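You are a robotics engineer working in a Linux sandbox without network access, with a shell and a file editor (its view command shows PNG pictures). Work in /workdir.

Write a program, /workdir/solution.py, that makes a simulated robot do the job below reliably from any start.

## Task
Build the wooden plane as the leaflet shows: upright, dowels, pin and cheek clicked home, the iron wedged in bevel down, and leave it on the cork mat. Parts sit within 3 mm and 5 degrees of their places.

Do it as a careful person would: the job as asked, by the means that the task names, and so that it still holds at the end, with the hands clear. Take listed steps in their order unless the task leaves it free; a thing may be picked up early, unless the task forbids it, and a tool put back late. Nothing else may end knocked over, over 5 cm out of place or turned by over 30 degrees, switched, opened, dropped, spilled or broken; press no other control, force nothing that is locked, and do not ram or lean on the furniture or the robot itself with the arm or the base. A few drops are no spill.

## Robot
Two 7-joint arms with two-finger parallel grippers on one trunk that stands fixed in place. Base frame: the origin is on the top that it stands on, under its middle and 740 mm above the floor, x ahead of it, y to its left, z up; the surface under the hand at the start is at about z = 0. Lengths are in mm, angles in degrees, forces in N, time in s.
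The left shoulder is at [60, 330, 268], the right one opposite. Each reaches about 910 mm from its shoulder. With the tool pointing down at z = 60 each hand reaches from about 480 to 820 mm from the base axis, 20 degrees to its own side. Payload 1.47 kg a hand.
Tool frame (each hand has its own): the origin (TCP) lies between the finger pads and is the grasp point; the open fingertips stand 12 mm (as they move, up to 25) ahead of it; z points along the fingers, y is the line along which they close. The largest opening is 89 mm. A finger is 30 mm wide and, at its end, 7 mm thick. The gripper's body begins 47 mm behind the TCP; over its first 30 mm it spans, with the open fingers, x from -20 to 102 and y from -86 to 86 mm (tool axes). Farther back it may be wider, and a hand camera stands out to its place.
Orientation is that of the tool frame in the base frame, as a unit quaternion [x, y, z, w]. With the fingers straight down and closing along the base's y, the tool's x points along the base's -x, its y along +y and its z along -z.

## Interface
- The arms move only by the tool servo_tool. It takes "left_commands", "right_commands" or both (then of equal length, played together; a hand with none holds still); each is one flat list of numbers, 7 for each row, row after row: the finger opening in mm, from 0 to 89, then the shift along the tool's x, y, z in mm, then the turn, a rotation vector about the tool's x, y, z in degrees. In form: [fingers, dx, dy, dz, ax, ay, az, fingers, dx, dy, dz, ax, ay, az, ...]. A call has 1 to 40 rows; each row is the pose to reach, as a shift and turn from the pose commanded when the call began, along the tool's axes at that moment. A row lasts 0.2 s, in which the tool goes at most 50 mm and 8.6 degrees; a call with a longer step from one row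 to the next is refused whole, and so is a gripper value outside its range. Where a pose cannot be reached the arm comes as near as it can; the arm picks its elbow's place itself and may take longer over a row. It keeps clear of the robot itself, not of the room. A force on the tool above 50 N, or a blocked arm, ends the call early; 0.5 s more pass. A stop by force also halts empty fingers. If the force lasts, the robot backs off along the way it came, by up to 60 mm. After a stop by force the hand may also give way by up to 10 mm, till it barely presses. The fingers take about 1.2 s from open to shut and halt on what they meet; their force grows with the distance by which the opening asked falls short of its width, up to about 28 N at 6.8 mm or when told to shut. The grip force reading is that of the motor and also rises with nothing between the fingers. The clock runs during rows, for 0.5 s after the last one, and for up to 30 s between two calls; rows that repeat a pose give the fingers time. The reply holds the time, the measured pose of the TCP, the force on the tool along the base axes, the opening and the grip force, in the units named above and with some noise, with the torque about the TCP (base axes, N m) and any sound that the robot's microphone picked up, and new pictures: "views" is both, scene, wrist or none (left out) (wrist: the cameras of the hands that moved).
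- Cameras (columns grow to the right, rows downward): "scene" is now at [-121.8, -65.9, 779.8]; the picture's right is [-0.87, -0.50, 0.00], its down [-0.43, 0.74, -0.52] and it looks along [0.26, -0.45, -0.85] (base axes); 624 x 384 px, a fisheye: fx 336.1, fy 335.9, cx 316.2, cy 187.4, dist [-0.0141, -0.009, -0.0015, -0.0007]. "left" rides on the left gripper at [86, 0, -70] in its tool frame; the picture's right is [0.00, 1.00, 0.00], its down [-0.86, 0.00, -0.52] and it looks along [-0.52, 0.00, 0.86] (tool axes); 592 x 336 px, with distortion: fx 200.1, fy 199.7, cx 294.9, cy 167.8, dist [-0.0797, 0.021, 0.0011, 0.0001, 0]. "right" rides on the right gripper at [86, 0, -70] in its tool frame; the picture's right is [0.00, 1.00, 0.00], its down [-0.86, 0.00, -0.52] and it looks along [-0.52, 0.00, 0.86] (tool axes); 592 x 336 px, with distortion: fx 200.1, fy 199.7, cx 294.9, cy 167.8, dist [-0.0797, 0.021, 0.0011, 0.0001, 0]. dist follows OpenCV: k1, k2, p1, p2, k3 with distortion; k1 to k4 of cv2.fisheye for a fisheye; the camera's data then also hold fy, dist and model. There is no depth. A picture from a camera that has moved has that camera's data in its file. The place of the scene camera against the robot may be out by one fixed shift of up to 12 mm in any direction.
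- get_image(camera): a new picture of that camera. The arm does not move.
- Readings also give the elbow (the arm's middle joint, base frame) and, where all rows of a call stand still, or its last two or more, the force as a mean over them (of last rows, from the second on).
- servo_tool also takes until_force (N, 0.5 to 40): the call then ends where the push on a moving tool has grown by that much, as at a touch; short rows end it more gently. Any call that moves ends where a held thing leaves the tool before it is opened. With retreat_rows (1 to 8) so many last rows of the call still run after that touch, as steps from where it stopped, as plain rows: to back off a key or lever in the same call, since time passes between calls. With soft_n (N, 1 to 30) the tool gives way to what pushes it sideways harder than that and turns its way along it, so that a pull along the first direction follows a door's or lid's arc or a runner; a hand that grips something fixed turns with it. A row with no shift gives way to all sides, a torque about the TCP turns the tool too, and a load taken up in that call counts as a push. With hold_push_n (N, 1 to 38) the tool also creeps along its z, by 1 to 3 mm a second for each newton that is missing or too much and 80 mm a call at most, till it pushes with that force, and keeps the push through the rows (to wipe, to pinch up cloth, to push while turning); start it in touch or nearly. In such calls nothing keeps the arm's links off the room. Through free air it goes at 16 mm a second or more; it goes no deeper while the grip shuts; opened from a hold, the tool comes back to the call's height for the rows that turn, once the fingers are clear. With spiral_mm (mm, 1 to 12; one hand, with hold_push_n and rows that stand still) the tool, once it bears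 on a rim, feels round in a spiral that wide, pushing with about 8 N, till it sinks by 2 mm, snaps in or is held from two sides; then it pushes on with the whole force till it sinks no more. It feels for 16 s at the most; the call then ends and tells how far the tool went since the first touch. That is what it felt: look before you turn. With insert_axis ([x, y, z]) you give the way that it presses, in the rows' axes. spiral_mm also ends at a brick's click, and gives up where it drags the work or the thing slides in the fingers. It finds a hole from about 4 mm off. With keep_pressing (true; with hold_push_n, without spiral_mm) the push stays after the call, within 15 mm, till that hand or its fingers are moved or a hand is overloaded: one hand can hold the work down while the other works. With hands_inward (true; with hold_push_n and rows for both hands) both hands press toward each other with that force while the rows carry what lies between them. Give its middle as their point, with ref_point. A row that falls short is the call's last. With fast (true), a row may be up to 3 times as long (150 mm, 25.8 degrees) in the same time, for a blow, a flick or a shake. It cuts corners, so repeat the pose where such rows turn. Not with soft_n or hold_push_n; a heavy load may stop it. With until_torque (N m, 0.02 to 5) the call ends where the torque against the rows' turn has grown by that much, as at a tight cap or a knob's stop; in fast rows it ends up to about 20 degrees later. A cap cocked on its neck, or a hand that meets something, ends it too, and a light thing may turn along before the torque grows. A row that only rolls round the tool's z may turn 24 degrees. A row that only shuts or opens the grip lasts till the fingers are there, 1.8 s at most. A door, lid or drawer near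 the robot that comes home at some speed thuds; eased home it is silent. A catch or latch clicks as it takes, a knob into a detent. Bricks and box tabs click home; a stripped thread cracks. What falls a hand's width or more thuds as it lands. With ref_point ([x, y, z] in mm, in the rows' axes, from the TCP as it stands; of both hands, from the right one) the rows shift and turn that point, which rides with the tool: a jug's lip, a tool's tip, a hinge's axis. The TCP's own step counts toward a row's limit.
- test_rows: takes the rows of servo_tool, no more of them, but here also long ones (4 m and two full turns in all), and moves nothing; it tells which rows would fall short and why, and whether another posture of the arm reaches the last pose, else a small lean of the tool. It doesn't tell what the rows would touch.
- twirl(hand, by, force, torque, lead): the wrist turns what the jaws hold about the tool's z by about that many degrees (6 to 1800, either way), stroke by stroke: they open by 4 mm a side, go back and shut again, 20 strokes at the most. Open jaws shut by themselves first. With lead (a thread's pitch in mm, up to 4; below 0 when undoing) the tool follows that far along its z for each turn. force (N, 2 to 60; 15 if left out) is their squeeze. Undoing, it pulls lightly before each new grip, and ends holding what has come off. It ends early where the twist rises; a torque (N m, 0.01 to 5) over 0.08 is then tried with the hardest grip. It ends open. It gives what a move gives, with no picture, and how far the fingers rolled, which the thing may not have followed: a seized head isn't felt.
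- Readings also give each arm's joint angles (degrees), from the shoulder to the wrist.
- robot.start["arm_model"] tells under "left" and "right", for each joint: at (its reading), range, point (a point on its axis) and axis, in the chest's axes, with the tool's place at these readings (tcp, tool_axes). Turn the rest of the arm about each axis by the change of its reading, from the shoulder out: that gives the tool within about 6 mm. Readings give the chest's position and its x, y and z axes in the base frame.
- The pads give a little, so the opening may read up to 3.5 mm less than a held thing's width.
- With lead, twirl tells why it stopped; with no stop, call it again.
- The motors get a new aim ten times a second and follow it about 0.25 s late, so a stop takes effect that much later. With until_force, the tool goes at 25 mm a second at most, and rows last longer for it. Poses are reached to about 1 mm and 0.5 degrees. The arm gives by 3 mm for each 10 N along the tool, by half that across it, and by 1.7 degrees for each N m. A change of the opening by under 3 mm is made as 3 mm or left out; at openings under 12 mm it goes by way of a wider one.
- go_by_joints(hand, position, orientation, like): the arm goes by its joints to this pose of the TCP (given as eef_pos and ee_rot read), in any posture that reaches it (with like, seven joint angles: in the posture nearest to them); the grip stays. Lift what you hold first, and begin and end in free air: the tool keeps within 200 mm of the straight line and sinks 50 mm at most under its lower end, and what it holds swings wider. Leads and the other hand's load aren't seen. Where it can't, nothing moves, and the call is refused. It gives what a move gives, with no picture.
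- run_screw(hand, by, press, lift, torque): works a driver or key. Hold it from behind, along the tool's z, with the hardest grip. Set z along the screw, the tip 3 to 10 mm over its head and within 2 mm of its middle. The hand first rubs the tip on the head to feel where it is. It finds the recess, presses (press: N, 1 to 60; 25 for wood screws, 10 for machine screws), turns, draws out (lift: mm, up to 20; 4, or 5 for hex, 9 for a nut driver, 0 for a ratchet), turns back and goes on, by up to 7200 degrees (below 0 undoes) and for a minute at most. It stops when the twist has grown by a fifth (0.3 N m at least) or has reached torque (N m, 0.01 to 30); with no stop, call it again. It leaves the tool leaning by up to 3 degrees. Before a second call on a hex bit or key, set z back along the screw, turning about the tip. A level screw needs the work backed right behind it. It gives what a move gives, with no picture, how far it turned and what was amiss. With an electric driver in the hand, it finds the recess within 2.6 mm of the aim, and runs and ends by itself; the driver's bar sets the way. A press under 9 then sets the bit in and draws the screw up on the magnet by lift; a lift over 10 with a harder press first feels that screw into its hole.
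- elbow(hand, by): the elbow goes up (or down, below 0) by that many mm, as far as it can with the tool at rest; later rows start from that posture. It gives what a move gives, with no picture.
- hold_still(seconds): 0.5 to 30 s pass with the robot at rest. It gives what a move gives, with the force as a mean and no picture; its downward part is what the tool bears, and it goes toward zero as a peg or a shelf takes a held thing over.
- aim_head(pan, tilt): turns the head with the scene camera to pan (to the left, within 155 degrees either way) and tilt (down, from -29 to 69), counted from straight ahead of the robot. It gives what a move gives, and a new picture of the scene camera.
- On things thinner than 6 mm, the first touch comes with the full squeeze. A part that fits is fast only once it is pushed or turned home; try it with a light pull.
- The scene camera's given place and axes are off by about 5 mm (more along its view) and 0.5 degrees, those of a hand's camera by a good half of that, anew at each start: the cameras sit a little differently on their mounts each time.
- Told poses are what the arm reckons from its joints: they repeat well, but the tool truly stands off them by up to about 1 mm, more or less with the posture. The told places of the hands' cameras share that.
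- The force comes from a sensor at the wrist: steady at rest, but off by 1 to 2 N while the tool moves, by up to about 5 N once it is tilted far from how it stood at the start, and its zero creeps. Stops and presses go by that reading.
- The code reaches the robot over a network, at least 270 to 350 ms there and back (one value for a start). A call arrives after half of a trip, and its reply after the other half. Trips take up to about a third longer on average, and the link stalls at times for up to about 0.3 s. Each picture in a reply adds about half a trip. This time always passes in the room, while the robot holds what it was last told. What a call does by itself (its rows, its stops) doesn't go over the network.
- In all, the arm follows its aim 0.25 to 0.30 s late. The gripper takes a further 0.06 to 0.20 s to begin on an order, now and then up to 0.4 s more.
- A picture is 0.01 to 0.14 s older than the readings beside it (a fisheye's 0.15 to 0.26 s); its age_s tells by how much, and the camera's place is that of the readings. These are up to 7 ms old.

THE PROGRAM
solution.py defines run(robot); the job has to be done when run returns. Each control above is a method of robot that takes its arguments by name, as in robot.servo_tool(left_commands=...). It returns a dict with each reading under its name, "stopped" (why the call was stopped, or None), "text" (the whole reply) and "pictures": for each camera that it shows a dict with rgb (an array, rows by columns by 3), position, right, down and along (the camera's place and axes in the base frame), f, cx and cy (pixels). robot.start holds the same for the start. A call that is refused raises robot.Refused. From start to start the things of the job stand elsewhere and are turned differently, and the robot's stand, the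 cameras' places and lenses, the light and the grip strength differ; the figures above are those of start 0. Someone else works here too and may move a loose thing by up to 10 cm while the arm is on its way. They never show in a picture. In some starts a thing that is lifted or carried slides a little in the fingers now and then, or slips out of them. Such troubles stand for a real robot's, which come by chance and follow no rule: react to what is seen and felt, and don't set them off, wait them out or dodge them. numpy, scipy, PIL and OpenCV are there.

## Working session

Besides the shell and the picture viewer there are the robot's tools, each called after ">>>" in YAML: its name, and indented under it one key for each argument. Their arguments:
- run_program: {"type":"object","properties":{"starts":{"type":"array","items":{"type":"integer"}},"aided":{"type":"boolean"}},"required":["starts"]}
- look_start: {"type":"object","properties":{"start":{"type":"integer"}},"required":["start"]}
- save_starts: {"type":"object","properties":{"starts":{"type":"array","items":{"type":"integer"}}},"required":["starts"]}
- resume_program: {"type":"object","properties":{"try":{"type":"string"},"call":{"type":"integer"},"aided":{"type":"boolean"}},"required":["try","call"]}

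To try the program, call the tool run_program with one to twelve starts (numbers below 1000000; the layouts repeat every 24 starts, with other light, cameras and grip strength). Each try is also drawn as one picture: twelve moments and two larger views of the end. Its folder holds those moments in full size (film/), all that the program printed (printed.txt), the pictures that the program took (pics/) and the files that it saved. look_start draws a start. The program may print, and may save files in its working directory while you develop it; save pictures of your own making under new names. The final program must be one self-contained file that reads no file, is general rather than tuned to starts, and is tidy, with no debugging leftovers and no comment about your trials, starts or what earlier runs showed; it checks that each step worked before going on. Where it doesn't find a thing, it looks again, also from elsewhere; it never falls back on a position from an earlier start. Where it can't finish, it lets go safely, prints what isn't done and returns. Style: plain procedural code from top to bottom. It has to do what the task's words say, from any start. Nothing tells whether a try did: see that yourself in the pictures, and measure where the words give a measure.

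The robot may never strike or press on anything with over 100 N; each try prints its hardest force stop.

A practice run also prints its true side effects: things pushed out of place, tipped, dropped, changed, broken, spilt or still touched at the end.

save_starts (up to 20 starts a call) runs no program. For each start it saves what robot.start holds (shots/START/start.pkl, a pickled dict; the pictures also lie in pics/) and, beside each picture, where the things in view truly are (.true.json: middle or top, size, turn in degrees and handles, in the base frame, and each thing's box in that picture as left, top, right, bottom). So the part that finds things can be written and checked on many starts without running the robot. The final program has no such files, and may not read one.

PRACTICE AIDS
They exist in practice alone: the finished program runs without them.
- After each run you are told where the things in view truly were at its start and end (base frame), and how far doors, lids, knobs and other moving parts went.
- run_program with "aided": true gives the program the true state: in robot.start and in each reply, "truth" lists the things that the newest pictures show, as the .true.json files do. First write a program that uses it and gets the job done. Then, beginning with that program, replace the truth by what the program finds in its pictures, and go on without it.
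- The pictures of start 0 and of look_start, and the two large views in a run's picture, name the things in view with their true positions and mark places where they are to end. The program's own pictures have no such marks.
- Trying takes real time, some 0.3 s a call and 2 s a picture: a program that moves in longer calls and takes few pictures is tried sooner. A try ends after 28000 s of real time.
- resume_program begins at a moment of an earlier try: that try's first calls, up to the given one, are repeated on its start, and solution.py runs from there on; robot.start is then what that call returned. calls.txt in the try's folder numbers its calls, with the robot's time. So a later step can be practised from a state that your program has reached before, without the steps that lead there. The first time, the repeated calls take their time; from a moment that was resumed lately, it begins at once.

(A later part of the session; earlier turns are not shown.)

```bash
cd /workdir && ls && wc -l src/*.py && cat src/10_base.py
```

```text
dev
lay.py
pics
runs
shots
solution.py
src
src_old
src_v2
src_v3
src_v4_pre
start0
  361 src/10_base.py
   97 src/20_cam.py
   93 src/30_holes.py
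   99 src/40_outline.py
  186 src/50_find.py
  113 src/55_rod.py
  366 src/60_steps.py
 1315 total
"""Builds the wooden plane with the right arm and its hand camera.

Lengths are in mm, angles in degrees, forces in N; poses are 4 x 4 matrices.
A wooden part's frame has x toward the toe, y up from the sole and z across the plane,
from the cherry cheek toward the walnut one, with z = 0 on the face that the part lies on.
The frames of the iron and the wedge lie in the middle of their undersides, with x toward the thin end.
The upright body's frame lies in the middle of its sole, with x toward the toe and z up.
"""
import itertools

import cv2
import numpy as np
from scipy.optimize import least_squares, minimize
from scipy.spatial import ConvexHull
from scipy.spatial.transform import Rotation

COLUMN = np.array([60.0, -330.0])
SHOULDER = np.array([60.0, -330.0, 268.0])
WRIST = np.array([0.0, 0.0, -247.0])
CAMERA = np.array([86.0, 0.0, -70.0])
MAST = [((-50, -28, 0), (76, 28, 120)), ((-40, -25, 120), (35, 25, 400))]
WALL_Y = -730.0
LEAFLET_HALF, LEAFLET_DEPTH, LEAFLET_HEIGHT = 210.0, 96.5, 265.0
MAT_TOP, REST_TOP, ROD = 4.0, 16.0, 55.0
HOLES = np.array([[76, 30], [54, 14], [-26, 16], [-72, 24], [6.9, 35]], float)
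SLOTS = [68, 34, -34, -68, 0]
HEEL_END = [(-67, 52), (-87, 44), (-95, 24), (-95, 0)]
TOE_END = [(95, 0), (95, 30), (89, 45), (73, 52)]
WOOD = {
    "cherry": {"outline": HEEL_END + TOE_END, "thick": 9, "seat": 0, "holes": [0, 1, 2, 3, 4]},
    "heel": {"outline": HEEL_END + [(20, 0), (-32, 52)], "thick": 40, "seat": 9, "holes": [2, 3]},
    "toe": {"outline": TOE_END + [(51, 52), (28, 3), (28, 0)], "thick": 40, "seat": 9, "holes": [0, 1]},
    "walnut": {"outline": HEEL_END + TOE_END, "thick": 9, "seat": 49, "holes": [0, 1, 2, 3, 4]},
}
# ln(red / green) and ln(green / blue), counted from those of the blue table.
TINTS = {"cherry": (0.63, 0.60), "walnut": (0.48, 0.41), "heel": (0.40, 0.49), "toe": (0.40, 0.49),
         "block": (0.305, 0.465), "dowel": (0.265, 0.355), "iron": (0.18, 0.17), "leaflet": (0.18, 0.17),
         "cork": (0.46, 0.66)}

state = {}


class Setback(Exception):
    """What spoilt one try at a step."""


# ---------------------------------------------------------------- geometry

def shift(x, y, z):
    pose = np.eye(4)
    pose[:3, 3] = x, y, z
    return pose


def turn(x=0.0, y=0.0, z=0.0):
    """The turn by this rotation vector."""
    pose = np.eye(4)
    pose[:3, :3] = cv2.Rodrigues(np.radians(np.array([x, y, z], float)))[0]
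    return pose


def flat(x, y, z, yaw):
    return shift(x, y, z) @ turn(z=yaw)


def down(yaw=0.0, lean=0.0):
    """Fingers down with the camera looking toward yaw; a positive lean tips them that way."""
    return turn(z=yaw) @ turn(y=180.0 - lean)


def polar(bearing, radius, height, yaw=0.0, lean=0.0):
    """A tool pose counted from the arm's column; at yaw 0 the camera looks toward the column."""
    return flat(*COLUMN, height, bearing) @ shift(radius, 0, 0) @ down(180 + yaw, lean)


def inverse(pose):
    return np.linalg.inv(pose)


def apply(pose, points):
    return np.asarray(points, float) @ pose[:3, :3].T + pose[:3, 3]


def rotation_vector(pose):
    return Rotation.from_matrix(pose[:3, :3]).as_rotvec(degrees=True)


def yaw_of(pose):
    return float(np.degrees(np.arctan2(pose[1, 0], pose[0, 0])))


def wrap(angle):
    return (angle + 180.0) % 360.0 - 180.0


def apart(first, second):
    """The distance and the angle between two poses."""
    return (float(np.linalg.norm(first[:3, 3] - second[:3, 3])),
            float(np.linalg.norm(rotation_vector(inverse(first) @ second))))


def raised(pose, height):
    return shift(0, 0, height) @ pose


def unit(vector):
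    return np.asarray(vector, float) / np.linalg.norm(vector)


def prism(outline, low, high):
    return np.array([(x, y, z) for z in (low, high) for x, y in outline], float)


def rectangle(half_x, half_y):
    return [(-half_x, -half_y), (half_x, -half_y), (half_x, half_y), (-half_x, half_y)]


def ring(radius, count):
    angles = np.linspace(0, 2 * np.pi, count, endpoint=False)
    return radius * np.c_[np.cos(angles), np.sin(angles)]


def tip_ahead(width):
    """How far the fingertips stand ahead of the TCP at this opening."""
    return float(np.sqrt(55.0 ** 2 - (width / 2 - 9.0) ** 2) - 30.5)


# ---------------------------------------------------------------- the arm's model

def joint_chain(angles):
    """The tool's pose, and a point and the axis of each joint, at these joint angles."""
    model = state["model"]
    carried, points, axes = shift(*state["chest"]), [], []
    for point, axis, reading, angle in zip(model["point"], model["axis"], model["at"], angles):
        point, axis = np.array(point), unit(axis)
        points.append(apply(carried, point))
        axes.append(carried[:3, :3] @ axis)
        carried = carried @ shift(*point) @ turn(*(axis * (angle - reading))) @ shift(*-point)
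    tool = shift(*model["tcp"])
    tool[:3, :3] = Rotation.from_matrix(np.array(model["tool_axes"]).T).as_matrix()
    return carried @ tool, np.array(points), np.array(axes)


def solve_joints(pose, swivel):
    """Joint angles for a pose with the third joint at swivel, or None."""
    wrist = apply(pose, WRIST)[:2] - COLUMN
    angles = np.array([np.degrees(np.arctan2(wrist[1], wrist[0])), -20, 0, 145, 0, 55, 0], float)
    tool, _, axes = joint_chain(angles)
    angles[6] = rotation_vector(pose @ inverse(tool)) @ axes[6]
    for _ in range(80):
        angles[2] += np.clip(swivel - angles[2], -6, 6)
        tool, points, axes = joint_chain(angles)
        error = np.r_[pose[:3, 3] - tool[:3, 3], 200 * np.radians(rotation_vector(pose @ inverse(tool)))]
        if np.linalg.norm(error) < 0.2 and abs(angles[2] - swivel) < 1e-6:
            return np.r_[wrap(angles[:3]), angles[3], wrap(angles[4:])]
        jacobian = np.vstack([np.cross(axes, tool[:3, 3] - points).T, 200 * axes.T])
        jacobian[:, 2] = 0
        step = np.degrees(jacobian.T @ np.linalg.solve(jacobian @ jacobian.T + 25 * np.eye(6), error))
        angles += step * min(1.0, 15 / (np.abs(step).max() + 1e-9))
    return None


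def posture_for(poses):
    """The strain of the posture that stays farthest off the joints' ends at these poses, and its first angles."""
    low = np.array([-165, -70, -165, 20, -120, 12, -155])
    high = np.array([165, 70, 165, 174, 120, 150, 155])
    best, least = None, np.inf
    for swivel in (0, 35, -35, 70, -70):
        strain, solutions = 0.04 * abs(swivel), []
        for pose in poses:
            angles = solve_joints(pose, swivel) if strain < least else None
            if angles is None:
                strain = np.inf
                break
            over = np.maximum(low - angles, 0) + np.maximum(angles - high, 0)
            strain += over @ [1, 0.2, 1, 1, 0.2, 0.2, 0.5] + 0.003 * abs(angles[6]) + 5 * max(angles[3] - 180, 0)
            solutions.append(angles)
        if strain < least:
            best, least = solutions[0], strain
    return least, best


def hand_corners(opening):
    """Points in the tool's frame that span the fingers, the camera and the wrist."""
    finger, knuckle = opening / 2 + 8, opening / 2 + 42
    corners = [(x, y, z) for x in (-18, 18) for y, z in ((finger, tip_ahead(opening)), (knuckle, -47), (knuckle, -77))]
    corners += [(x, 33, z) for x in (-33, 33) for z in (-150, -295)]
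    corners += [(102, 25, -47), (105, 25, -100), (47, 0, -295), (-47, 0, -295)]
    return np.array([(x, side * y, z) for x, y, z in corners for side in (-1, 1)])


def room_at(points):
    """How far each of the points stays from the wall, the column, the mast and the leaflet."""
    room = np.minimum(points[:, 1] - WALL_Y, np.linalg.norm(points[:, :2] - COLUMN, axis=1) - 45)
    for low, high in MAST:
        room = np.minimum(room, np.maximum(np.subtract(low, points), np.subtract(points, high)).max(1))
    if "leaflet" in state["at"]:
        x, y, z = apply(inverse(state["at"]["leaflet"]), points).T
        room = np.minimum(room, np.max([z * LEAFLET_DEPTH / LEAFLET_HEIGHT - y, np.abs(x) - LEAFLET_HALF,
                                        z - LEAFLET_HEIGHT], axis=0))
    return room


def awkwardness(pose, opening):
    """How near a tool pose brings the arm to its joints' ends, to its own column and to the room."""
    off_column = np.linalg.norm(apply(pose, hand_corners(89))[:, :2] - COLUMN, axis=1).min()
    return (posture_for([pose])[0] + 2 * max(10 - room_at(apply(pose, hand_corners(opening))).min(), 0)
            + 2 * max(72 - off_column, 0))


def grip_costs(grips, places, opening):
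    """For each grip, a tool pose in a part's frame, how awkward it is with the part at these places."""
    return np.array([0.3 * rank + sum(awkwardness(place @ grip, opening) for place in places)
                     for rank, grip in enumerate(grips)])


def between(start, end, step=30.0, step_turn=6.0):
    """Evenly spaced poses on the straight way from start to end."""
    distance, angle = apart(start, end)
    count = int(max(1, np.ceil(distance / step), np.ceil(angle / step_turn)))
    change = inverse(start) @ end
    return [start @ shift(*(change[:3, 3] * k / count)) @ turn(*(rotation_vector(change) * k / count))
            for k in range(1, count + 1)]


def curve(start, end, lift, outward, level):
    """Poses on a curve round the arm's column; its middle is lifted, bowed outward and levelled as told."""
    ends = []
    for pose in (start, end):
        x, y = pose[:2, 3] - COLUMN
        bearing, yaw = np.degrees(np.arctan2(y, x)), np.degrees(np.arctan2(-pose[0, 1], pose[1, 1]))
        tilt = rotation_vector(inverse(down(yaw)) @ pose)
        ends.append(np.array([bearing, np.hypot(x, y), pose[2, 3], wrap(yaw - bearing - 180), *tilt]))
    poses = []
    for along in np.linspace(0, 1, 25):
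        bearing, radius, height, yaw, *tilt = ends[0] + (ends[1] - ends[0]) * along
        bow = min(1.0, 1.3 * np.sin(np.pi * along))
        poses.append(polar(bearing, radius + outward * bow, height + lift * bow, yaw)
                     @ turn(*(np.array(tilt) * (1 - level * bow))))
    return poses


def way(start, end):
    """Rows from one hover to another that keep the hand and its load clear, and the arm from folding up."""
    corners = np.vstack([hand_corners(state["opening"])] + ([state["held"]["corners"]] if state["held"] else []))

    def trouble(bows):
        cost = 0.1 * bows[0] + 0.1 * abs(bows[1]) + 5 * bows[2]
        for pose in curve(start, end, *bows):
            points = apply(pose, corners)
            cost += 3 * max(15 - room_at(points).min(), 0) + max(state["clear height"] - points[:, 2].min(), 0)
            cost += max(230 - np.linalg.norm(apply(pose, WRIST) - SHOULDER), 0)
        return cost

    poses = [start]
    for pose in curve(start, end, *min(itertools.product((0, 40, 90), (0, -30, 30), (0, 1)), key=trouble)):
        distance, angle = apart(poses[-1], pose)
        if distance > 15 or angle > 3:
            poses += between(poses[-1], pose, 40, 8)
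    return poses[1:] + between(poses[-1], end)


# ---------------------------------------------------------------- moving

def measured(reply, hand="right"):
    pose = shift(*reply[hand + "_eef_pos"])
    pose[:3, :3] = Rotation.from_quat(reply[hand + "_ee_rot"]).as_matrix()
    return pose


def take_in(reply):
    state["tool"] = state["aim"] = measured(reply)
    state["width"], state["force"] = reply["right_width"], np.array(reply["right_wrist_force"])
    state["heard"] += str(reply.get("heard") or "")
    return reply


def rows_for(poses, start, opening):
    rows = []
    for pose in poses:
        change = inverse(start) @ pose
        rows += [opening, *change[:3, 3], *rotation_vector(change)]
    return [float(value) for value in rows]


def follow(poses, rest=1, **options):
    """Plays the poses as rows, repeats the last one rest times, and tells why it stopped early, if it did."""
    poses = list(poses) + [poses[-1]] * rest
    while True:
        start, part, poses = state["aim"], poses[:40], poses[40:]
        rows = rows_for(part, start, state["opening"])
        stopped = take_in(state["robot"].servo_tool(right_commands=rows, **options))["stopped"] or ""
        if "row's line" in stopped:
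            line = [pose for a, b in zip([start] + part, part) for pose in between(a, b, 0.25)]
            state["aim"] = min(line, key=lambda pose: np.linalg.norm(pose[:3, 3] - state["tool"][:3, 3]))
        elif not stopped:
            state["aim"] = part[-1]
        if state["held"] and ("left the tool" in stopped or state["width"] < state["held"]["width"] - 4):
            state["let go"], state["held"] = state["tool"], None
            log("   DROPPED", state["tool"][:3, 3])
            raise Setback("the part slipped out of the fingers")
        if stopped or not poses:
            return stopped


def glide(poses):
    """Follows poses through free air and tells whether the last one was reached."""
    for _ in range(2):
        stopped = follow(poses)
        distance, angle = apart(poses[-1], state["tool"])
        if not stopped and distance < 2 and angle < 2:
            return True
        state["aim"] = state["tool"]
        if stopped or distance > 15:
            break
        poses = between(state["aim"], poses[-1])
    return False


def move(pose, step=30.0):
    if not glide(between(state["aim"], pose, step)):
        raise Setback("the hand was kept from a pose")


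def feel(pose, force, step=3.0):
    """Goes straight toward a pose and tells whether the push grew by force on the way."""
    return bool(follow(between(state["aim"], pose, step, step), rest=2, until_force=force))


def set_fingers(opening):
    state["opening"] = opening
    follow([state["aim"]], rest=2)


def reach_of(*poses):
    """Whether the arm reaches the poses "now", only "in another posture", or "not at all"."""
    text = state["robot"].test_rows(right_commands=rows_for(poses, state["aim"], state["opening"]))["text"]
    return "now" if "fall short" not in text else "not at all" if "no clear posture" in text else "in another posture"


def take_posture(pose, *later):
    """Goes by the joints to a pose, in a posture that suits the later poses too; tells whether it got there."""
    like = posture_for([pose, *later])[1]
    if like is not None:
        try:
            take_in(state["robot"].go_by_joints(
                hand="right", position=[float(v) for v in pose[:3, 3]],
                orientation=[float(v) for v in Rotation.from_matrix(pose[:3, :3]).as_quat()],
                like=[float(v) for v in like]))
        except state["robot"].Refused:
            pass
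    return apart(pose, state["tool"])[0] < 60 and glide(between(state["aim"], pose))


def travel(pose, *later):
    """Goes from one hover to another; tells whether it got there with the later poses in reach."""
    if glide(way(state["aim"], pose)):
        reach = reach_of(*later) if later else "now"
        if reach != "in another posture":
            return reach == "now"
    return take_posture(pose, *later) and (not later or reach_of(*later) == "now")
```

```bash
cd /workdir && cat src/20_cam.py src/30_holes.py src/40_outline.py
```

```text
# ---------------------------------------------------------------- the hand camera

def look():
    """A new picture of the hand camera, taken at rest."""
    told = state["robot"].get_image(camera="right")["pictures"]["right"]
    pose = shift(*told["position"])
    pose[:3, :3] = np.array([told["right"], told["down"], told["along"]], float).T
    return develop({"rgb": np.asarray(told["rgb"], np.float32), "told": pose, "tool": state["tool"],
                    "lens": np.array([told["f"], told["fy"], told["cx"], told["cy"]], float),
                    "dist": np.array(told["dist"], float), "width": state["width"]})


def develop(picture):
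    """Adds the tint of each pixel, and a mask of the pixels that the hand itself does not cover."""
    logs = np.log(cv2.GaussianBlur(picture["rgb"], (0, 0), 0.7) + 4)
    tint = np.dstack([logs[..., 0] - logs[..., 1], logs[..., 1] - logs[..., 2]])
    if "blue" not in state:
        bluest = np.median(tint[tint.sum(-1) < np.percentile(tint.sum(-1), 15)], 0)
        state["blue"] = np.median(tint[np.linalg.norm(tint - bluest, axis=-1) < 0.1], 0)
    picture["tint"] = tint - state["blue"]
    picture["clear"] = np.pad(np.ones(np.array(tint.shape[:2]) - 4, np.float32), 2)
    picture["clear"][int(project(picture, apply(picture["tool"], [38, 0, -52]))[1]) - 2:] = 0
    half, tip = picture["width"] / 2, tip_ahead(picture["width"])
    profiles = [[(half - 1, tip + 1), (half + 8, tip + 1), (half - 1, tip - 45), (half + 16, tip - 45)],
                [(half - 1, tip - 40), (half + 22, tip - 36), (min(half, 20) - 1, -52), (half + 36, -52)]]
    for profile, side in itertools.product(profiles, (-1, 1)):
        picture = masked(picture, apply(picture["tool"], [(x, side * y, z) for x in (-17, 18) for y, z in profile]))
    return picture


def masked(picture, corners):
    """The picture with a convex solid taken out of its clear pixels."""
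    hull = cv2.convexHull(project(picture, corners).astype(np.int32))
    clear = cv2.fillConvexPoly(picture["clear"].copy(), hull, 0)
    return {**picture, "clear": cv2.polylines(clear, [hull], True, 0, 4)}


def camera_pose(picture, mount=None):
    mount = state["mount"] if mount is None else mount
    return picture["told"] @ shift(*mount[:3]) @ turn(*mount[3:])


def project(picture, points, mount=None):
    """The pixels of points in the base frame; those outside the lens' field land far off."""
    local = apply(inverse(camera_pose(picture, mount)), points)
    depth = np.maximum(local[..., 2], 1e-3)
    x, y = np.clip(local[..., 0] / depth, -3, 3), np.clip(local[..., 1] / depth, -3, 3)
    k1, k2, p1, p2, k3 = picture["dist"]
    r2 = x * x + y * y
    radial = 1 + k1 * r2 + k2 * r2 ** 2 + k3 * r2 ** 3
    fx, fy, cx, cy = picture["lens"]
    return np.stack([fx * (x * radial + 2 * p1 * x * y + p2 * (r2 + 2 * x * x)) + cx,
                     fy * (y * radial + p1 * (r2 + 2 * y * y) + 2 * p2 * x * y) + cy], -1)


def sample(image, pixels):
    """The image's values at pixels of any shape; 0 outside of it."""
    pixels = np.asarray(pixels, np.float32)
    grid = pixels.reshape(-1, pixels.shape[-2], 2)
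    values = cv2.remap(image, grid[..., 0], grid[..., 1], cv2.INTER_LINEAR)
    return values.reshape(pixels.shape[:-1] + image.shape[2:])


def plane_grid(pose, half_x, half_y, step):
    """Points of a regular grid in the x-y plane of a pose, with y along the rows."""
    x, y = np.meshgrid(np.arange(-half_x, half_x + 1e-6, step), np.arange(-half_y, half_y + 1e-6, step))
    return apply(pose, np.stack([x, y, np.zeros_like(x)], -1))


def likeness(picture, name):
    """For each pixel, from 0 to 1, how much its tint is that of the named thing."""
    if name == "wedge":
        return np.clip((picture["tint"][..., 0] - 0.85) / 0.15, 0, 1).astype(np.float32)
    if name == "pin":
        return np.clip((picture["tint"] @ [-1, 1] - 0.28) / 0.12, 0, 1).astype(np.float32)
    if name in ("body", "upright"):
        return np.max([likeness(picture, part) for part in ("cherry", "heel", "walnut")], axis=0)
    tint = np.array(TINTS[name], np.float32)
    spread = 0.05 + 0.09 * np.linalg.norm(tint)
    return np.exp(-(np.linalg.norm(picture["tint"] - tint, axis=-1) / spread) ** 4 / 2).astype(np.float32)


def share(picture, name, points):
    """How much of the points is in view, and how much of that has the named thing's tint."""
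    pixels = project(picture, points)
    clear = sample(picture["clear"], pixels)
    return float(clear.mean()), float((sample(likeness(picture, name), pixels) * clear).sum() / (clear.sum() + 1e-6))


def inner_points(outline, height, inset=3.0):
    """Points spread over the inside of an outline."""
    outline = np.array(outline, np.float32)
    (x0, y0), (x1, y1) = outline.min(0), outline.max(0)
    return np.array([(x, y, height) for x in np.arange(x0, x1, 3.0) for y in np.arange(y0, y1, 3.0)
                     if cv2.pointPolygonTest(outline, (float(x), float(y)), True) >= inset])


# ---------------------------------------------------------------- parts with holes

def hole_centre(picture, pose, radius):
    """The middle of a dark hole near the origin of pose, in that pose's x-y plane, or None."""
    red = np.ascontiguousarray(picture["rgb"][..., 0])
    pixel = np.linalg.norm(pose[:3, 3] - picture["told"][:3, 3]) / picture["lens"][0]
    rim = radius + 1.2 + 1.2 * pixel
    local = plane_grid(np.eye(4), rim + 2, rim + 2, 0.4)
    distance = np.linalg.norm(local, axis=-1)
    for _ in range(6):
        patch = sample(red, project(picture, apply(pose, local)))
        ring = patch[(distance > rim) & (distance < rim + 2)]
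        light, dark = np.median(ring), np.percentile(patch[distance < radius], 15)
        if dark > 0.6 * light - 2:
            return None
        weight = np.clip((0.75 * light + 0.25 * dark - patch) / (0.5 * (light - dark)), 0, 1) * (distance < rim)
        miss = (local * weight[..., None]).sum((0, 1)) / weight.sum()
        pose = pose @ shift(*miss)
    seen = np.sqrt(weight.sum() * 0.16 / np.pi)
    if abs(seen - radius) > 0.9 + 0.3 * pixel or np.percentile(ring, 4) < 0.55 * light or np.linalg.norm(miss) > 0.2:
        return None
    return pose[:3, 3]


def holes_at(picture, height, near, reach):
    """All holes in wood that the picture shows at this height, within reach of near."""
    grid = plane_grid(shift(near[0], near[1], height), reach, reach, 1.0)
    view = sample(picture["rgb"], project(picture, grid))
    red = cv2.GaussianBlur(view[..., 0], (0, 0), 1.0)
    distance = np.hypot(*np.mgrid[-9:10, -9:10])
    ring = cv2.erode(red, ((distance > 7.4) & (distance < 8.6)).astype(np.uint8))
    darkness = (cv2.GaussianBlur(red, (0, 0), 1.5) + 2) / (ring + 1e-3)
    warm = cv2.blur(view[..., 0], (17, 17)) > 1.15 * cv2.blur(view[..., 2], (17, 17))
    lowest = (darkness == cv2.erode(darkness, np.ones((9, 9), np.uint8))) & (darkness < 0.75) & warm
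    holes = []
    for point in grid[lowest]:
        centre = hole_centre(picture, shift(*point), 4.5)
        if centre is not None and all(np.linalg.norm(centre - other) > 4 for other in holes):
            holes.append(centre)
    return np.array(holes).reshape(-1, 3)


def align(model, seen, height):
    """The flat pose that best lays the model's points on the seen ones."""
    model, seen = model[:, 0] + 1j * model[:, 1], seen[:, 0] + 1j * seen[:, 1]
    spin = np.vdot(model - model.mean(), seen - seen.mean())
    origin = seen.mean() - model.mean() * spin / abs(spin)
    return flat(origin.real, origin.imag, height, np.degrees(np.angle(spin)))


def hole_patterns(holes, pattern, slack):
    """Flat poses that lay the pattern on the holes, each with its (pattern index, hole) pairs."""
    found = {}
    for (i, j), (a, b) in itertools.product(itertools.combinations(range(len(pattern)), 2),
                                            itertools.permutations(range(len(holes)), 2)):
        if abs(np.linalg.norm(pattern[i] - pattern[j]) - np.linalg.norm(holes[a] - holes[b])) > 2 * slack:
            continue
        pose = align(pattern[[i, j]], holes[[a, b]], 0)
        gaps = np.linalg.norm(apply(pose, np.c_[pattern, np.zeros(len(pattern))])[:, None, :2] - holes[:, :2], axis=-1)
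        pairs = tuple((k, int(gaps[k].argmin())) for k in range(len(pattern)) if gaps[k].min() < 1.5 * slack)
        if len(pairs) >= 2:
            found[pairs] = align(pattern[[k for k, _ in pairs]], holes[[h for _, h in pairs]], 0)
    return [(pose, [(k, holes[h]) for k, h in pairs]) for pairs, pose in found.items()]


def find_wood(picture, name, near, reach, foot, slack=1.2):
    """A wooden part lying at height foot: its pose and the holes seen of it, or None."""
    part = WOOD[name]
    holes = holes_at(picture, foot + part["thick"], near, reach)
    face = inner_points(part["outline"], part["thick"])
    best, best_score = None, 0.0
    for pose, pairs in hole_patterns(holes, HOLES[part["holes"]], slack):
        if len(pairs) >= min(3, len(part["holes"])):
            in_view, alike = share(picture, name, apply(raised(pose, foot), face))
            score = alike + 0.05 * len(pairs)
            if in_view > 0.5 and alike > (0.3 if len(pairs) > 3 else 0.6) and score > best_score:
                best, best_score = (raised(pose, foot), pairs), score
    return best


def fit_mount(sightings, pose):
    """Fits the camera's mount to the cherry cheek's holes as (picture, hole, pixel); gives the miss in pixels."""
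    def misses(values):
        part = flat(values[6], values[7], pose[2, 3], values[8])
        gaps = [project(picture, apply(part, [*HOLES[hole], 9]), values[:6]) - pixel
                for picture, hole, pixel in sightings]
        return np.r_[np.concatenate(gaps), 0.2 * values[:6] / [4, 4, 4, 0.4, 0.4, 0.4]]

    fit = least_squares(misses, np.r_[state["mount"], pose[:2, 3], yaw_of(pose)], loss="soft_l1", f_scale=0.4)
    state["mount"] = fit.x[:6]
    return float(np.sqrt(np.mean(fit.fun[:-6] ** 2)))


# ---------------------------------------------------------------- things by their outlines

def silhouette(picture, corners, pose):
    """Points along the outline that a convex solid shows, and their outward directions in the picture."""
    local = apply(inverse(camera_pose(picture)) @ pose, corners)
    rays = local[:, :2] / np.maximum(local[:, 2:], 1.0)
    hull = corners[cv2.convexHull(rays.astype(np.float32), returnPoints=False)[:, 0]]
    points, ahead = [], []
    for start, end in zip(hull, np.roll(hull, -1, 0)):
        count = int(np.ceil(np.linalg.norm(end - start) / 2.5))
        points += [start + (end - start) * (k + 0.5) / count for k in range(count)]
        ahead += [unit(end - start)] * count
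    points = np.array(points)
    along = project(picture, apply(pose, points + ahead)) - project(picture, apply(pose, points))
    along /= np.linalg.norm(along, axis=1, keepdims=True) + 1e-9
    return points, np.c_[along[:, 1], -along[:, 0]]


def hidden(points, eye, corners):
    """Which of the points a convex solid hides from the eye."""
    planes = ConvexHull(corners).equations
    slope = (points - eye) @ planes[:, :3].T + 1e-9
    crossing = -(planes[:, :3] @ eye + planes[:, 3] + 0.3) / slope
    return np.where(slope < 0, crossing, 0).max(1) < np.where(slope > 0, crossing, 1).min(1).clip(max=1)


def edges_near(picture, alike, pixels, normals, reach):
    """Where along each normal the thing's tint ends, in pixels, whether it clearly does, and whether it is in view."""
    steps = np.arange(-reach - 4, reach + 4.1, 0.5)
    lines = pixels[:, None] + steps[:, None] * normals[:, None]
    tint, colour = sample(alike, lines), sample(picture["rgb"], lines)
    places = np.arange(8, len(steps) - 8)
    fall = tint[:, places[:, None] - [3, 4, 5, 6]].mean(2) - tint[:, places[:, None] + [3, 4, 5, 6]].mean(2)
    best = places[(fall - 0.01 * np.abs(steps[places])).argmax(1)]
    rows, window = np.arange(len(pixels))[:, None], best[:, None] + np.arange(-4, 5)
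    slope = np.square(colour[rows, window + 1] - colour[rows, window - 1]).sum(2) ** 2 + 1e-6
    clear = sample(picture["clear"], lines)[rows, window].min(1) > 0.9
    return (slope * steps[window]).sum(1) / slope.sum(1), clear & (fall.max(1) > 0.5), clear


def slid(values):
    return flat(values[0], values[1], 0, values[2])


def fit_outline(picture, solids, pose, moved=slid, count=3):
    """Moves a pose till its solids, as (name, corners), lie on what is seen; also gives the share that fits."""
    alike = {name: likeness(picture, name) for name, _ in solids}
    for reach in (7, 4, 2, 2):
        found, in_view, eye = [], 0, apply(inverse(pose), picture["told"][:3, 3])
        for name, corners in solids:
            points, normals = silhouette(picture, corners, pose)
            shown = ~np.any([hidden(points, eye, other) for _, other in solids], axis=0)
            pixels = project(picture, apply(pose, points))
            offsets, good, clear = edges_near(picture, alike[name], pixels, normals, reach)
            found.append(np.c_[points, normals, (pixels * normals).sum(1) + offsets][good & shown])
            in_view += np.sum(clear & shown)
        found = np.vstack(found)
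        if len(found) < 10:
            return pose, 0.0

        def misses(values):
            pixels = project(picture, apply(pose @ moved(values), found[:, :3]))
            return np.r_[(pixels * found[:, 3:5]).sum(1) - found[:, 5], 0.05 * values]

        fit = least_squares(misses, np.zeros(count), loss="cauchy", f_scale=reach / 4)
        pose = pose @ moved(fit.x)
    return pose, float(np.sum(np.abs(fit.fun[:-count]) < 1) / in_view)


def middle_of(outline):
    return np.r_[(np.min(outline, 0) + np.max(outline, 0)) / 2, 0.0]


def places_for(picture, name, outline, height, near, reach, count=2):
    """The flat poses, at height 0, in which an outline at that height best covers its tint, as (score, pose)."""
    step, middle = 3.0, middle_of(outline)
    outline = np.c_[outline, np.zeros(len(outline))] - middle
    size = int(np.linalg.norm(outline, axis=1).max() / step) + 4
    grid = plane_grid(shift(near[0], near[1], height), reach + size * step, reach + size * step, step)
    pixels = project(picture, grid)
    view = sample(picture["clear"], pixels) * (2 * sample(likeness(picture, name), pixels) - 1)
    yaws, scores = np.arange(-180, 180, 4.0), []
    for yaw in yaws:
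        inside = np.zeros((2 * size + 1, 2 * size + 1), np.uint8)
        corners = apply(turn(z=yaw), outline)[:, :2] / step + size
        cv2.fillConvexPoly(inside, np.round(corners * 16).astype(np.int32), 1, shift=4)
        rim = cv2.dilate(inside, np.ones((7, 7), np.uint8)) - inside
        scores.append(cv2.matchTemplate(view, (inside / inside.sum() - 0.5 * rim / rim.sum()).astype(np.float32),
                                        cv2.TM_CCORR))
    scores, places = np.array(scores), []
    for _ in range(count):
        k, row, column = np.unravel_index(scores.argmax(), scores.shape)
        if scores[k, row, column] > 0.3:
            places.append((float(scores[k, row, column]),
                           flat(*grid[row + size, column + size, :2], 0, yaws[k]) @ shift(*-middle)))
        scores[np.abs(wrap(yaws - yaws[k])) < 25, max(row - 8, 0):row + 9, max(column - 8, 0):column + 9] = -1
    return places
```

```bash
cd /workdir && cat src/50_find.py src/55_rod.py
```

```text
# ---------------------------------------------------------------- finding things

STAND = shift(0, 29, 0) @ turn(x=90)
BED = shift(20, 0, 0) @ turn(y=45)
MAT = prism(rectangle(128, 123), 0, MAT_TOP)
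BLADES = {
    "iron": np.array([(x, y, z) for y in (-19, 19) for x, z in ((-62, 0), (-62, 4), (55, 0), (62, 4))], float),
    "wedge": np.array([(x, y, z) for y in (-19, 19) for x, z in ((-45, 0), (-45, 19), (45, 0), (45, 2))], float),
}


def wood_solid(name, foot=0.0):
    return name, prism(WOOD[name]["outline"], foot, foot + WOOD[name]["thick"])


def shape_of(name):
    """A thing's solids, and the outline that it shows from above with that outline's height."""
    if name in WOOD:
        return [wood_solid(name)], WOOD[name]["outline"], WOOD[name]["thick"]
    if name == "block":
        return [(name, prism(rectangle(82, 22), 0, 24))], rectangle(82, 22), 24
    if name in BLADES:
        return [(name, BLADES[name])], rectangle(BLADES[name][:, 0].max(), 19), BLADES[name][:, 2].mean() * 2
    if name == "upright":
        return [(tint, apply(STAND, corners)) for tint, corners in state["built"]], rectangle(95, 29), 40
    top = max(corners[:, 2].max() for tint, corners in state["built"] if tint in WOOD)
    return state["built"], WOOD["cherry"]["outline"], (9 + top) / 2


def foot_of(name, pose):
    """The height that a thing lies at in this place."""
    if name in BLADES:
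        return REST_TOP
    middle = apply(inverse(state["at"]["mat"]) @ pose, middle_of(shape_of(name)[1]))
    return MAT_TOP if np.abs(middle[:2]).max() < 125 else 0.0


def laid(name, pose):
    return raised(pose, foot_of(name, pose) - pose[2, 3])


def stamp_darkness(picture, pose):
    """How dark the marks are near the iron's end at -x, where the butt bears the maker's name."""
    patch = sample(picture["rgb"][..., 1].copy(), project(picture, plane_grid(pose @ shift(-51, 0, 4), 8, 13, 0.5)))
    lines = patch.mean(0)
    return float(1 - lines.min() / np.median(lines))


def on_holes(picture, pose, holes):
    """A pose shifted so that its empty holes, as points in its frame, lie on those that are seen."""
    places = [pose @ shift(*hole) for hole in holes]
    misses = [seen - place[:3, 3] for place in places if (seen := hole_centre(picture, place, 4.5)) is not None]
    log("   hole misses", np.array(misses)[:, :2].ravel() if misses else None)
    return shift(*np.median(misses, 0)) @ pose if misses else pose


def spot(picture, name, guess):
    """The exact pose of a thing that lies near a guess, or None."""
    solids, outline, top = shape_of(name)
    near = apply(guess, middle_of(outline))
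    if state["held"]:
        picture = masked(picture, apply(picture["tool"], state["held"]["corners"]))
    if name in WOOD:
        found = find_wood(picture, name, near, 130, guess[2, 3])
        return found and found[0]
    starts = [guess] + [laid(name, pose) for _, pose in places_for(picture, name, outline, guess[2, 3] + top, near, 120)]
    pose, fitting = max((fit_outline(picture, solids, start) for start in starts), key=lambda fit: fit[1])
    log("   spot", name, pose[:3, 3], "%.2f share %.2f" % (yaw_of(pose), fitting))
    if fitting < (0.6 if name in BLADES else 0.35):
        return None
    other_way = pose @ turn(z=180)
    if name == "iron" and stamp_darkness(picture, other_way) > stamp_darkness(picture, pose):
        return fit_outline(picture, solids, other_way)[0]
    if name == "block":
        empty = [(slot, 0, 24) for number, slot in enumerate(SLOTS) if number not in state["in block"]]
        return on_holes(picture, other_way if apart(pose, guess)[1] > 90 else pose, empty)
    if name == "body":
        return on_holes(picture, pose, [(*hole, 9) for hole in HOLES[len(solids) - 1:]])
    return pose


def survey(bearings):
    """Takes pictures of the table from points round the arm's column."""
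    state["survey"] = []
    for bearing in bearings:
        travel(polar(bearing, 250 if abs(bearing) > 30 else 210, 240, 0, -10))
        state["survey"].append(look())


def guesses_for(name):
    """The likeliest places of a thing in the survey's pictures."""
    _, outline, top = shape_of(name)
    places, guesses = [], []
    for picture in state["survey"]:
        places += places_for(picture, name, outline, top + (REST_TOP if name in BLADES else 2), picture["tool"][:2, 3], 220)
    for _, pose in sorted(places, key=lambda place: -place[0]):
        middle = apply(pose, [middle_of(outline)])
        is_new = all(np.linalg.norm(middle - apply(other, middle_of(outline))) > 40 for other in guesses)
        if is_new and room_at(middle)[0] > 15 and np.linalg.norm(middle[0, :2] - COLUMN) < 480:
            guesses.append(laid(name, pose))
    return guesses[:3]


def behind_mast(tool, height):
    """Whether the mast hides the place of a grip from the camera that hovers over it."""
    low, high = MAST[0]
    around = np.c_[tool[:2, 3] + ring(30, 8), np.full(8, tool[2, 3])]
    return hidden(around, apply(raised(tool, height), CAMERA), np.array(list(itertools.product(*zip(low, high))))).any()


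def hover_over(pose, grips, target, height):
    """Brings the hand over the easiest grip that the arm reaches, and gives that grip, or None."""
    places = [pose] if target is None else [pose, target]
    costs = grip_costs(grips, places, 68) if len(grips) != 1 else np.zeros(1)
    costs = costs + [30 * behind_mast(pose @ grip, height) for grip in grips]
    log("   costs", np.array(costs))
    for rank in np.argsort(costs)[:16]:
        grip, hover = grips[rank], raised(pose @ grips[rank], height)
        if (costs[rank] < 150 and room_at(apply(hover, hand_corners(state["opening"]))).min() > 3
                and all(reach_of(place @ grip) != "not at all" for place in places) and travel(hover, pose @ grip)):
            return grip
    return None


def locate(name, grips, target=None, height=100.0):
    """Finds a thing and hovers over it; gives its pose and a grip that also suits the target."""
    guesses = [state["at"][name]] if name in state["at"] else guesses_for(name)
    for bearings in ((80, 45, 0, -45, -85), (-100, -65, -25, 25, 65), None):
        for guess in guesses:
            for _ in range(4):
                grip = hover_over(guess, grips, target, height)
                pose = None if grip is None else spot(look(), name, guess)
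                if pose is None:
                    break
                log("   found", name, pose[:3, 3], "%.2f" % yaw_of(pose), truth_of(name, pose))
                distance, angle = apart(pose, guess)
                guess = state["at"][name] = laid(name, pose)
                if distance < 12 and angle < 8 and abs(guess[2, 3] - pose[2, 3]) < 0.1:
                    return pose, grip
        if bearings:
            survey(bearings)
            guesses = guesses_for(name)
    raise Setback(f"the {name} was not found within reach")


def find_surroundings():
    """Finds the leaflet's foot and the mat."""
    board = [(x, y + back, z) for x in (-LEAFLET_HALF, LEAFLET_HALF) for back in (0, 2)
             for y, z in ((0, 0), (LEAFLET_DEPTH, LEAFLET_HEIGHT))]
    for bearing in (0, 20, -20):
        travel(polar(bearing, 205, 270, 0, -15))
        picture = look()
        feet = places_for(picture, "leaflet", rectangle(LEAFLET_HALF, 5), 0, COLUMN + [320, 0], 180, 1)
        mats = places_for(picture, "cork", rectangle(125, 125), MAT_TOP, COLUMN + [105, 0], 120, 1)
        if feet and mats:
            foot, mat = feet[0][1], mats[0][1]
            foot = foot @ turn(z=0 if foot[0, 1] > 0 else 180) @ shift(0, -5, 0)
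            state["at"]["leaflet"] = fit_outline(picture, [("leaflet", np.array(board))], foot)[0]
            mat = mat @ turn(z=-90 * round(yaw_of(mat) / 90))
            state["at"]["mat"] = fit_outline(picture, [("cork", MAT)], mat)[0]
            return
    raise Setback("the leaflet and the mat were not found")


def calibrate():
    """Finds how the camera sits on its mount, from views of the cherry cheek's holes from five sides."""
    for _ in range(3):
        sightings, views, cheek = [], 0, None
        for x, y, z, yaw, lean in ((205, 0, 230, 180, 0), (200, -20, 110, -90, 0), (200, 70, 200, -90, 25),
                                   (200, -70, 200, 90, 25), (200, 20, 110, 90, 0)):
            travel(shift(COLUMN[0] + x, COLUMN[1] + y, z) @ down(yaw, lean))
            picture = look()
            found = find_wood(picture, "cherry", state["at"]["mat"][:2, 3], 220, MAT_TOP, 2.5)
            if found:
                cheek, views = found[0], views + 1
                sightings += [(picture, hole, project(picture, point)) for hole, point in found[1]]
        if views >= 3:
            miss = fit_mount(sightings, cheek)
            log("   mount", views, miss, state["mount"])
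            if miss < 0.45:
                state["at"]["cherry"] = cheek
                return
            state["mount"] = np.zeros(6)
    raise Setback("the cherry cheek was not seen well enough to check the camera on it")


# ---------------------------------------------------------------- a rod that has left the fingers

def rod_solid(number):
    name, radius = ("pin", 5) if number == 4 else ("dowel", 4)
    return name, prism(ring(radius, 16), 0, ROD)


def placed_solids():
    """The body's and the block's solids in the base frame, with the rods that stand in them."""
    block = state["at"]["block"]
    return ([(name, apply(state["at"]["body"], corners)) for name, corners in state["built"]]
            + [(name, apply(block, corners)) for name, corners in shape_of("block")[0]]
            + [(name, apply(block @ shift(SLOTS[number], 0, 8), corners))
               for number in state["in block"] for name, corners in [rod_solid(number)]])


def depth_in(corners, points):
    """How deep each of the points lies in a convex solid; below 0 outside of it."""
    planes = ConvexHull(corners).equations
    return -(points @ planes[:, :3].T + planes[:, 3]).max(-1)


def streaks(picture, name):
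    """For each pixel, how much it looks like part of a thin thing of the named tint."""
    narrow, wide = (cv2.morphologyEx(likeness(picture, name), cv2.MORPH_OPEN,
                                     cv2.getStructuringElement(cv2.MORPH_ELLIPSE, (size, size))) for size in (3, 19))
    return np.clip(narrow - wide, 0, 1)


def along_axis(middle, axis):
    """The pose of a rod with this middle and axis: its origin is at the lower end and its y is level."""
    axis = axis if axis[2] >= 0 else -axis
    return (flat(*middle, np.degrees(np.arctan2(axis[1], axis[0]))) @ turn(y=np.degrees(np.arccos(min(axis[2], 1.0))))
            @ shift(0, 0, -ROD / 2))


def rod_in(pictures, number, near):
    """The pose of a loose rod that pictures from several sides show round a point, or None."""
    name, solids = rod_solid(number)[0], placed_solids()
    for corners in [corners for other, corners in solids if other == name]:
        pictures = [masked(picture, corners) for picture in pictures]
    sharp = [streaks(picture, name) for picture in pictures]
    soft = [cv2.GaussianBlur(streak, (0, 0), 2.5) for streak in sharp]

    def seen(maps, points):
        """The maps' values at the points, and where they are in view."""
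        pixels = [project(picture, points) for picture in pictures]
        return (np.array([sample(values, at) for values, at in zip(maps, pixels)]),
                np.array([sample(picture["clear"], at) > 0.9 for picture, at in zip(pictures, pixels)]))

    def agreed(points):
        values, clear = seen(sharp, points)
        return np.where(clear, values, 1).min(0) * (clear.sum(0) >= 2) * (points[..., 2] > 0)

    space = np.vstack([plane_grid(shift(near[0], near[1], z), 140, 140, 2.5) for z in np.arange(4, 64, 4)])
    points = space[agreed(space) > 0.5]
    points = points[(room_at(points) > 2) & np.all([depth_in(corners, points) < -2.5 for _, corners in solids], axis=0)]
    points = points[::len(points) // 1500 + 1]
    if len(points) == 0:
        return None
    axes = np.array([(turn(z=yaw) @ turn(y=tilt))[:3, 2] for tilt in range(0, 91, 10)
                     for yaw in np.linspace(0, 360, int(36 * np.sin(np.radians(tilt))) + 1, endpoint=False)])
    steps = np.linspace(-26, 26, 14)[:, None]
    scores = np.array([agreed(points[:, None] + steps * axis).mean(1) for axis in axes])
    axis, point = np.unravel_index(scores.argmax(), scores.shape)
    line, wider = np.r_[points[point], 20 * axes[axis]], np.arange(-37.0, 38.0)[:, None]
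    weights = seen(soft, line[:3] + wider * axes[axis])[1] * np.sign(ROD / 2 - np.abs(wider.T))
    line = minimize(lambda line: -np.sum(seen(soft, line[:3] + wider * unit(line[3:]))[0] * weights), line,
                    method="Nelder-Mead", options={"initial_simplex": line + np.vstack([np.zeros(6), 2 * np.eye(6)])}).x
    log("      rod", line[:3], unit(line[3:]), "%.2f %.2f" % (scores.max(), agreed(line[:3] + steps * unit(line[3:])).mean()))
    return along_axis(line[:3], unit(line[3:])) if scores.max() > 0.7 else None


def find_rod(number):
    """Looks for a loose rod where it left the fingers, then at its slot, then all over the table."""
    slot = state["at"]["block"] @ shift(SLOTS[number], 0, 24)
    state["opening"] = 89
    for place in [state["let go"], slot] + [polar(bearing, 260, 0) for bearing in (0, 35, 70, 100)]:
        near = place[:3, 3]
        for _ in range(2):
            x, y = near[:2] - COLUMN
            bearing, radius = np.degrees(np.arctan2(y, x)), np.clip(np.hypot(x, y), 190, 420)
            views = [polar(bearing, radius, 110, yaw, -10) for yaw in (-70, 0, 70)]
            pictures = [look() for view in views if room_at(apply(view, hand_corners(89))).min() > 3 and travel(view)]
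            rod = rod_in(pictures, number, near) if len(pictures) > 1 else None
            if rod is None:
                break
            if np.linalg.norm(rod[:2, 3] - near[:2]) < 60:
                return rod
            near = rod[:3, 3]
        if place is slot and all(hole_centre(picture, slot, 5) is None for picture in pictures):
            return raised(slot, -16)
    raise Setback("the rod that left the fingers was not found")


def tops_of_things():
    """Points all over the tops of the things among which a rod may have fallen."""
    solids = [corners for _, corners in placed_solids()] + [apply(state["at"]["mat"], MAT)]
    for name in ("heel", "toe"):
        solids += [apply(pose, wood_solid(name)[1]) for pose in guesses_for(name)[:1]]
    return np.vstack([inner_points(cv2.convexHull(corners[:, :2].astype(np.float32))[:, 0], corners[:, 2].max(), 0)
                      for corners in solids])


def free_of(tops, tools, opening):
    """Those of the tool poses in which the hand meets neither these tops nor the table."""
    half, tip, corners = opening / 2, tip_ahead(opening), hand_corners(opening)
    body, finger = corners[corners[:, 2] < 0], [(half, tip), (half + 8, tip), (half, -47), (half + 25, -47)]
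    hand = [body] + [[(x, side * y, z) for x in (-17, 17) for y, z in finger] for side in (-1, 1)]
    return [tool for tool in tools if apply(tool, body)[:, 2].min() > 25
            and all(depth_in(part, apply(inverse(raised(tool, 2.5)), tops)).max() < 0 for part in hand)]
```

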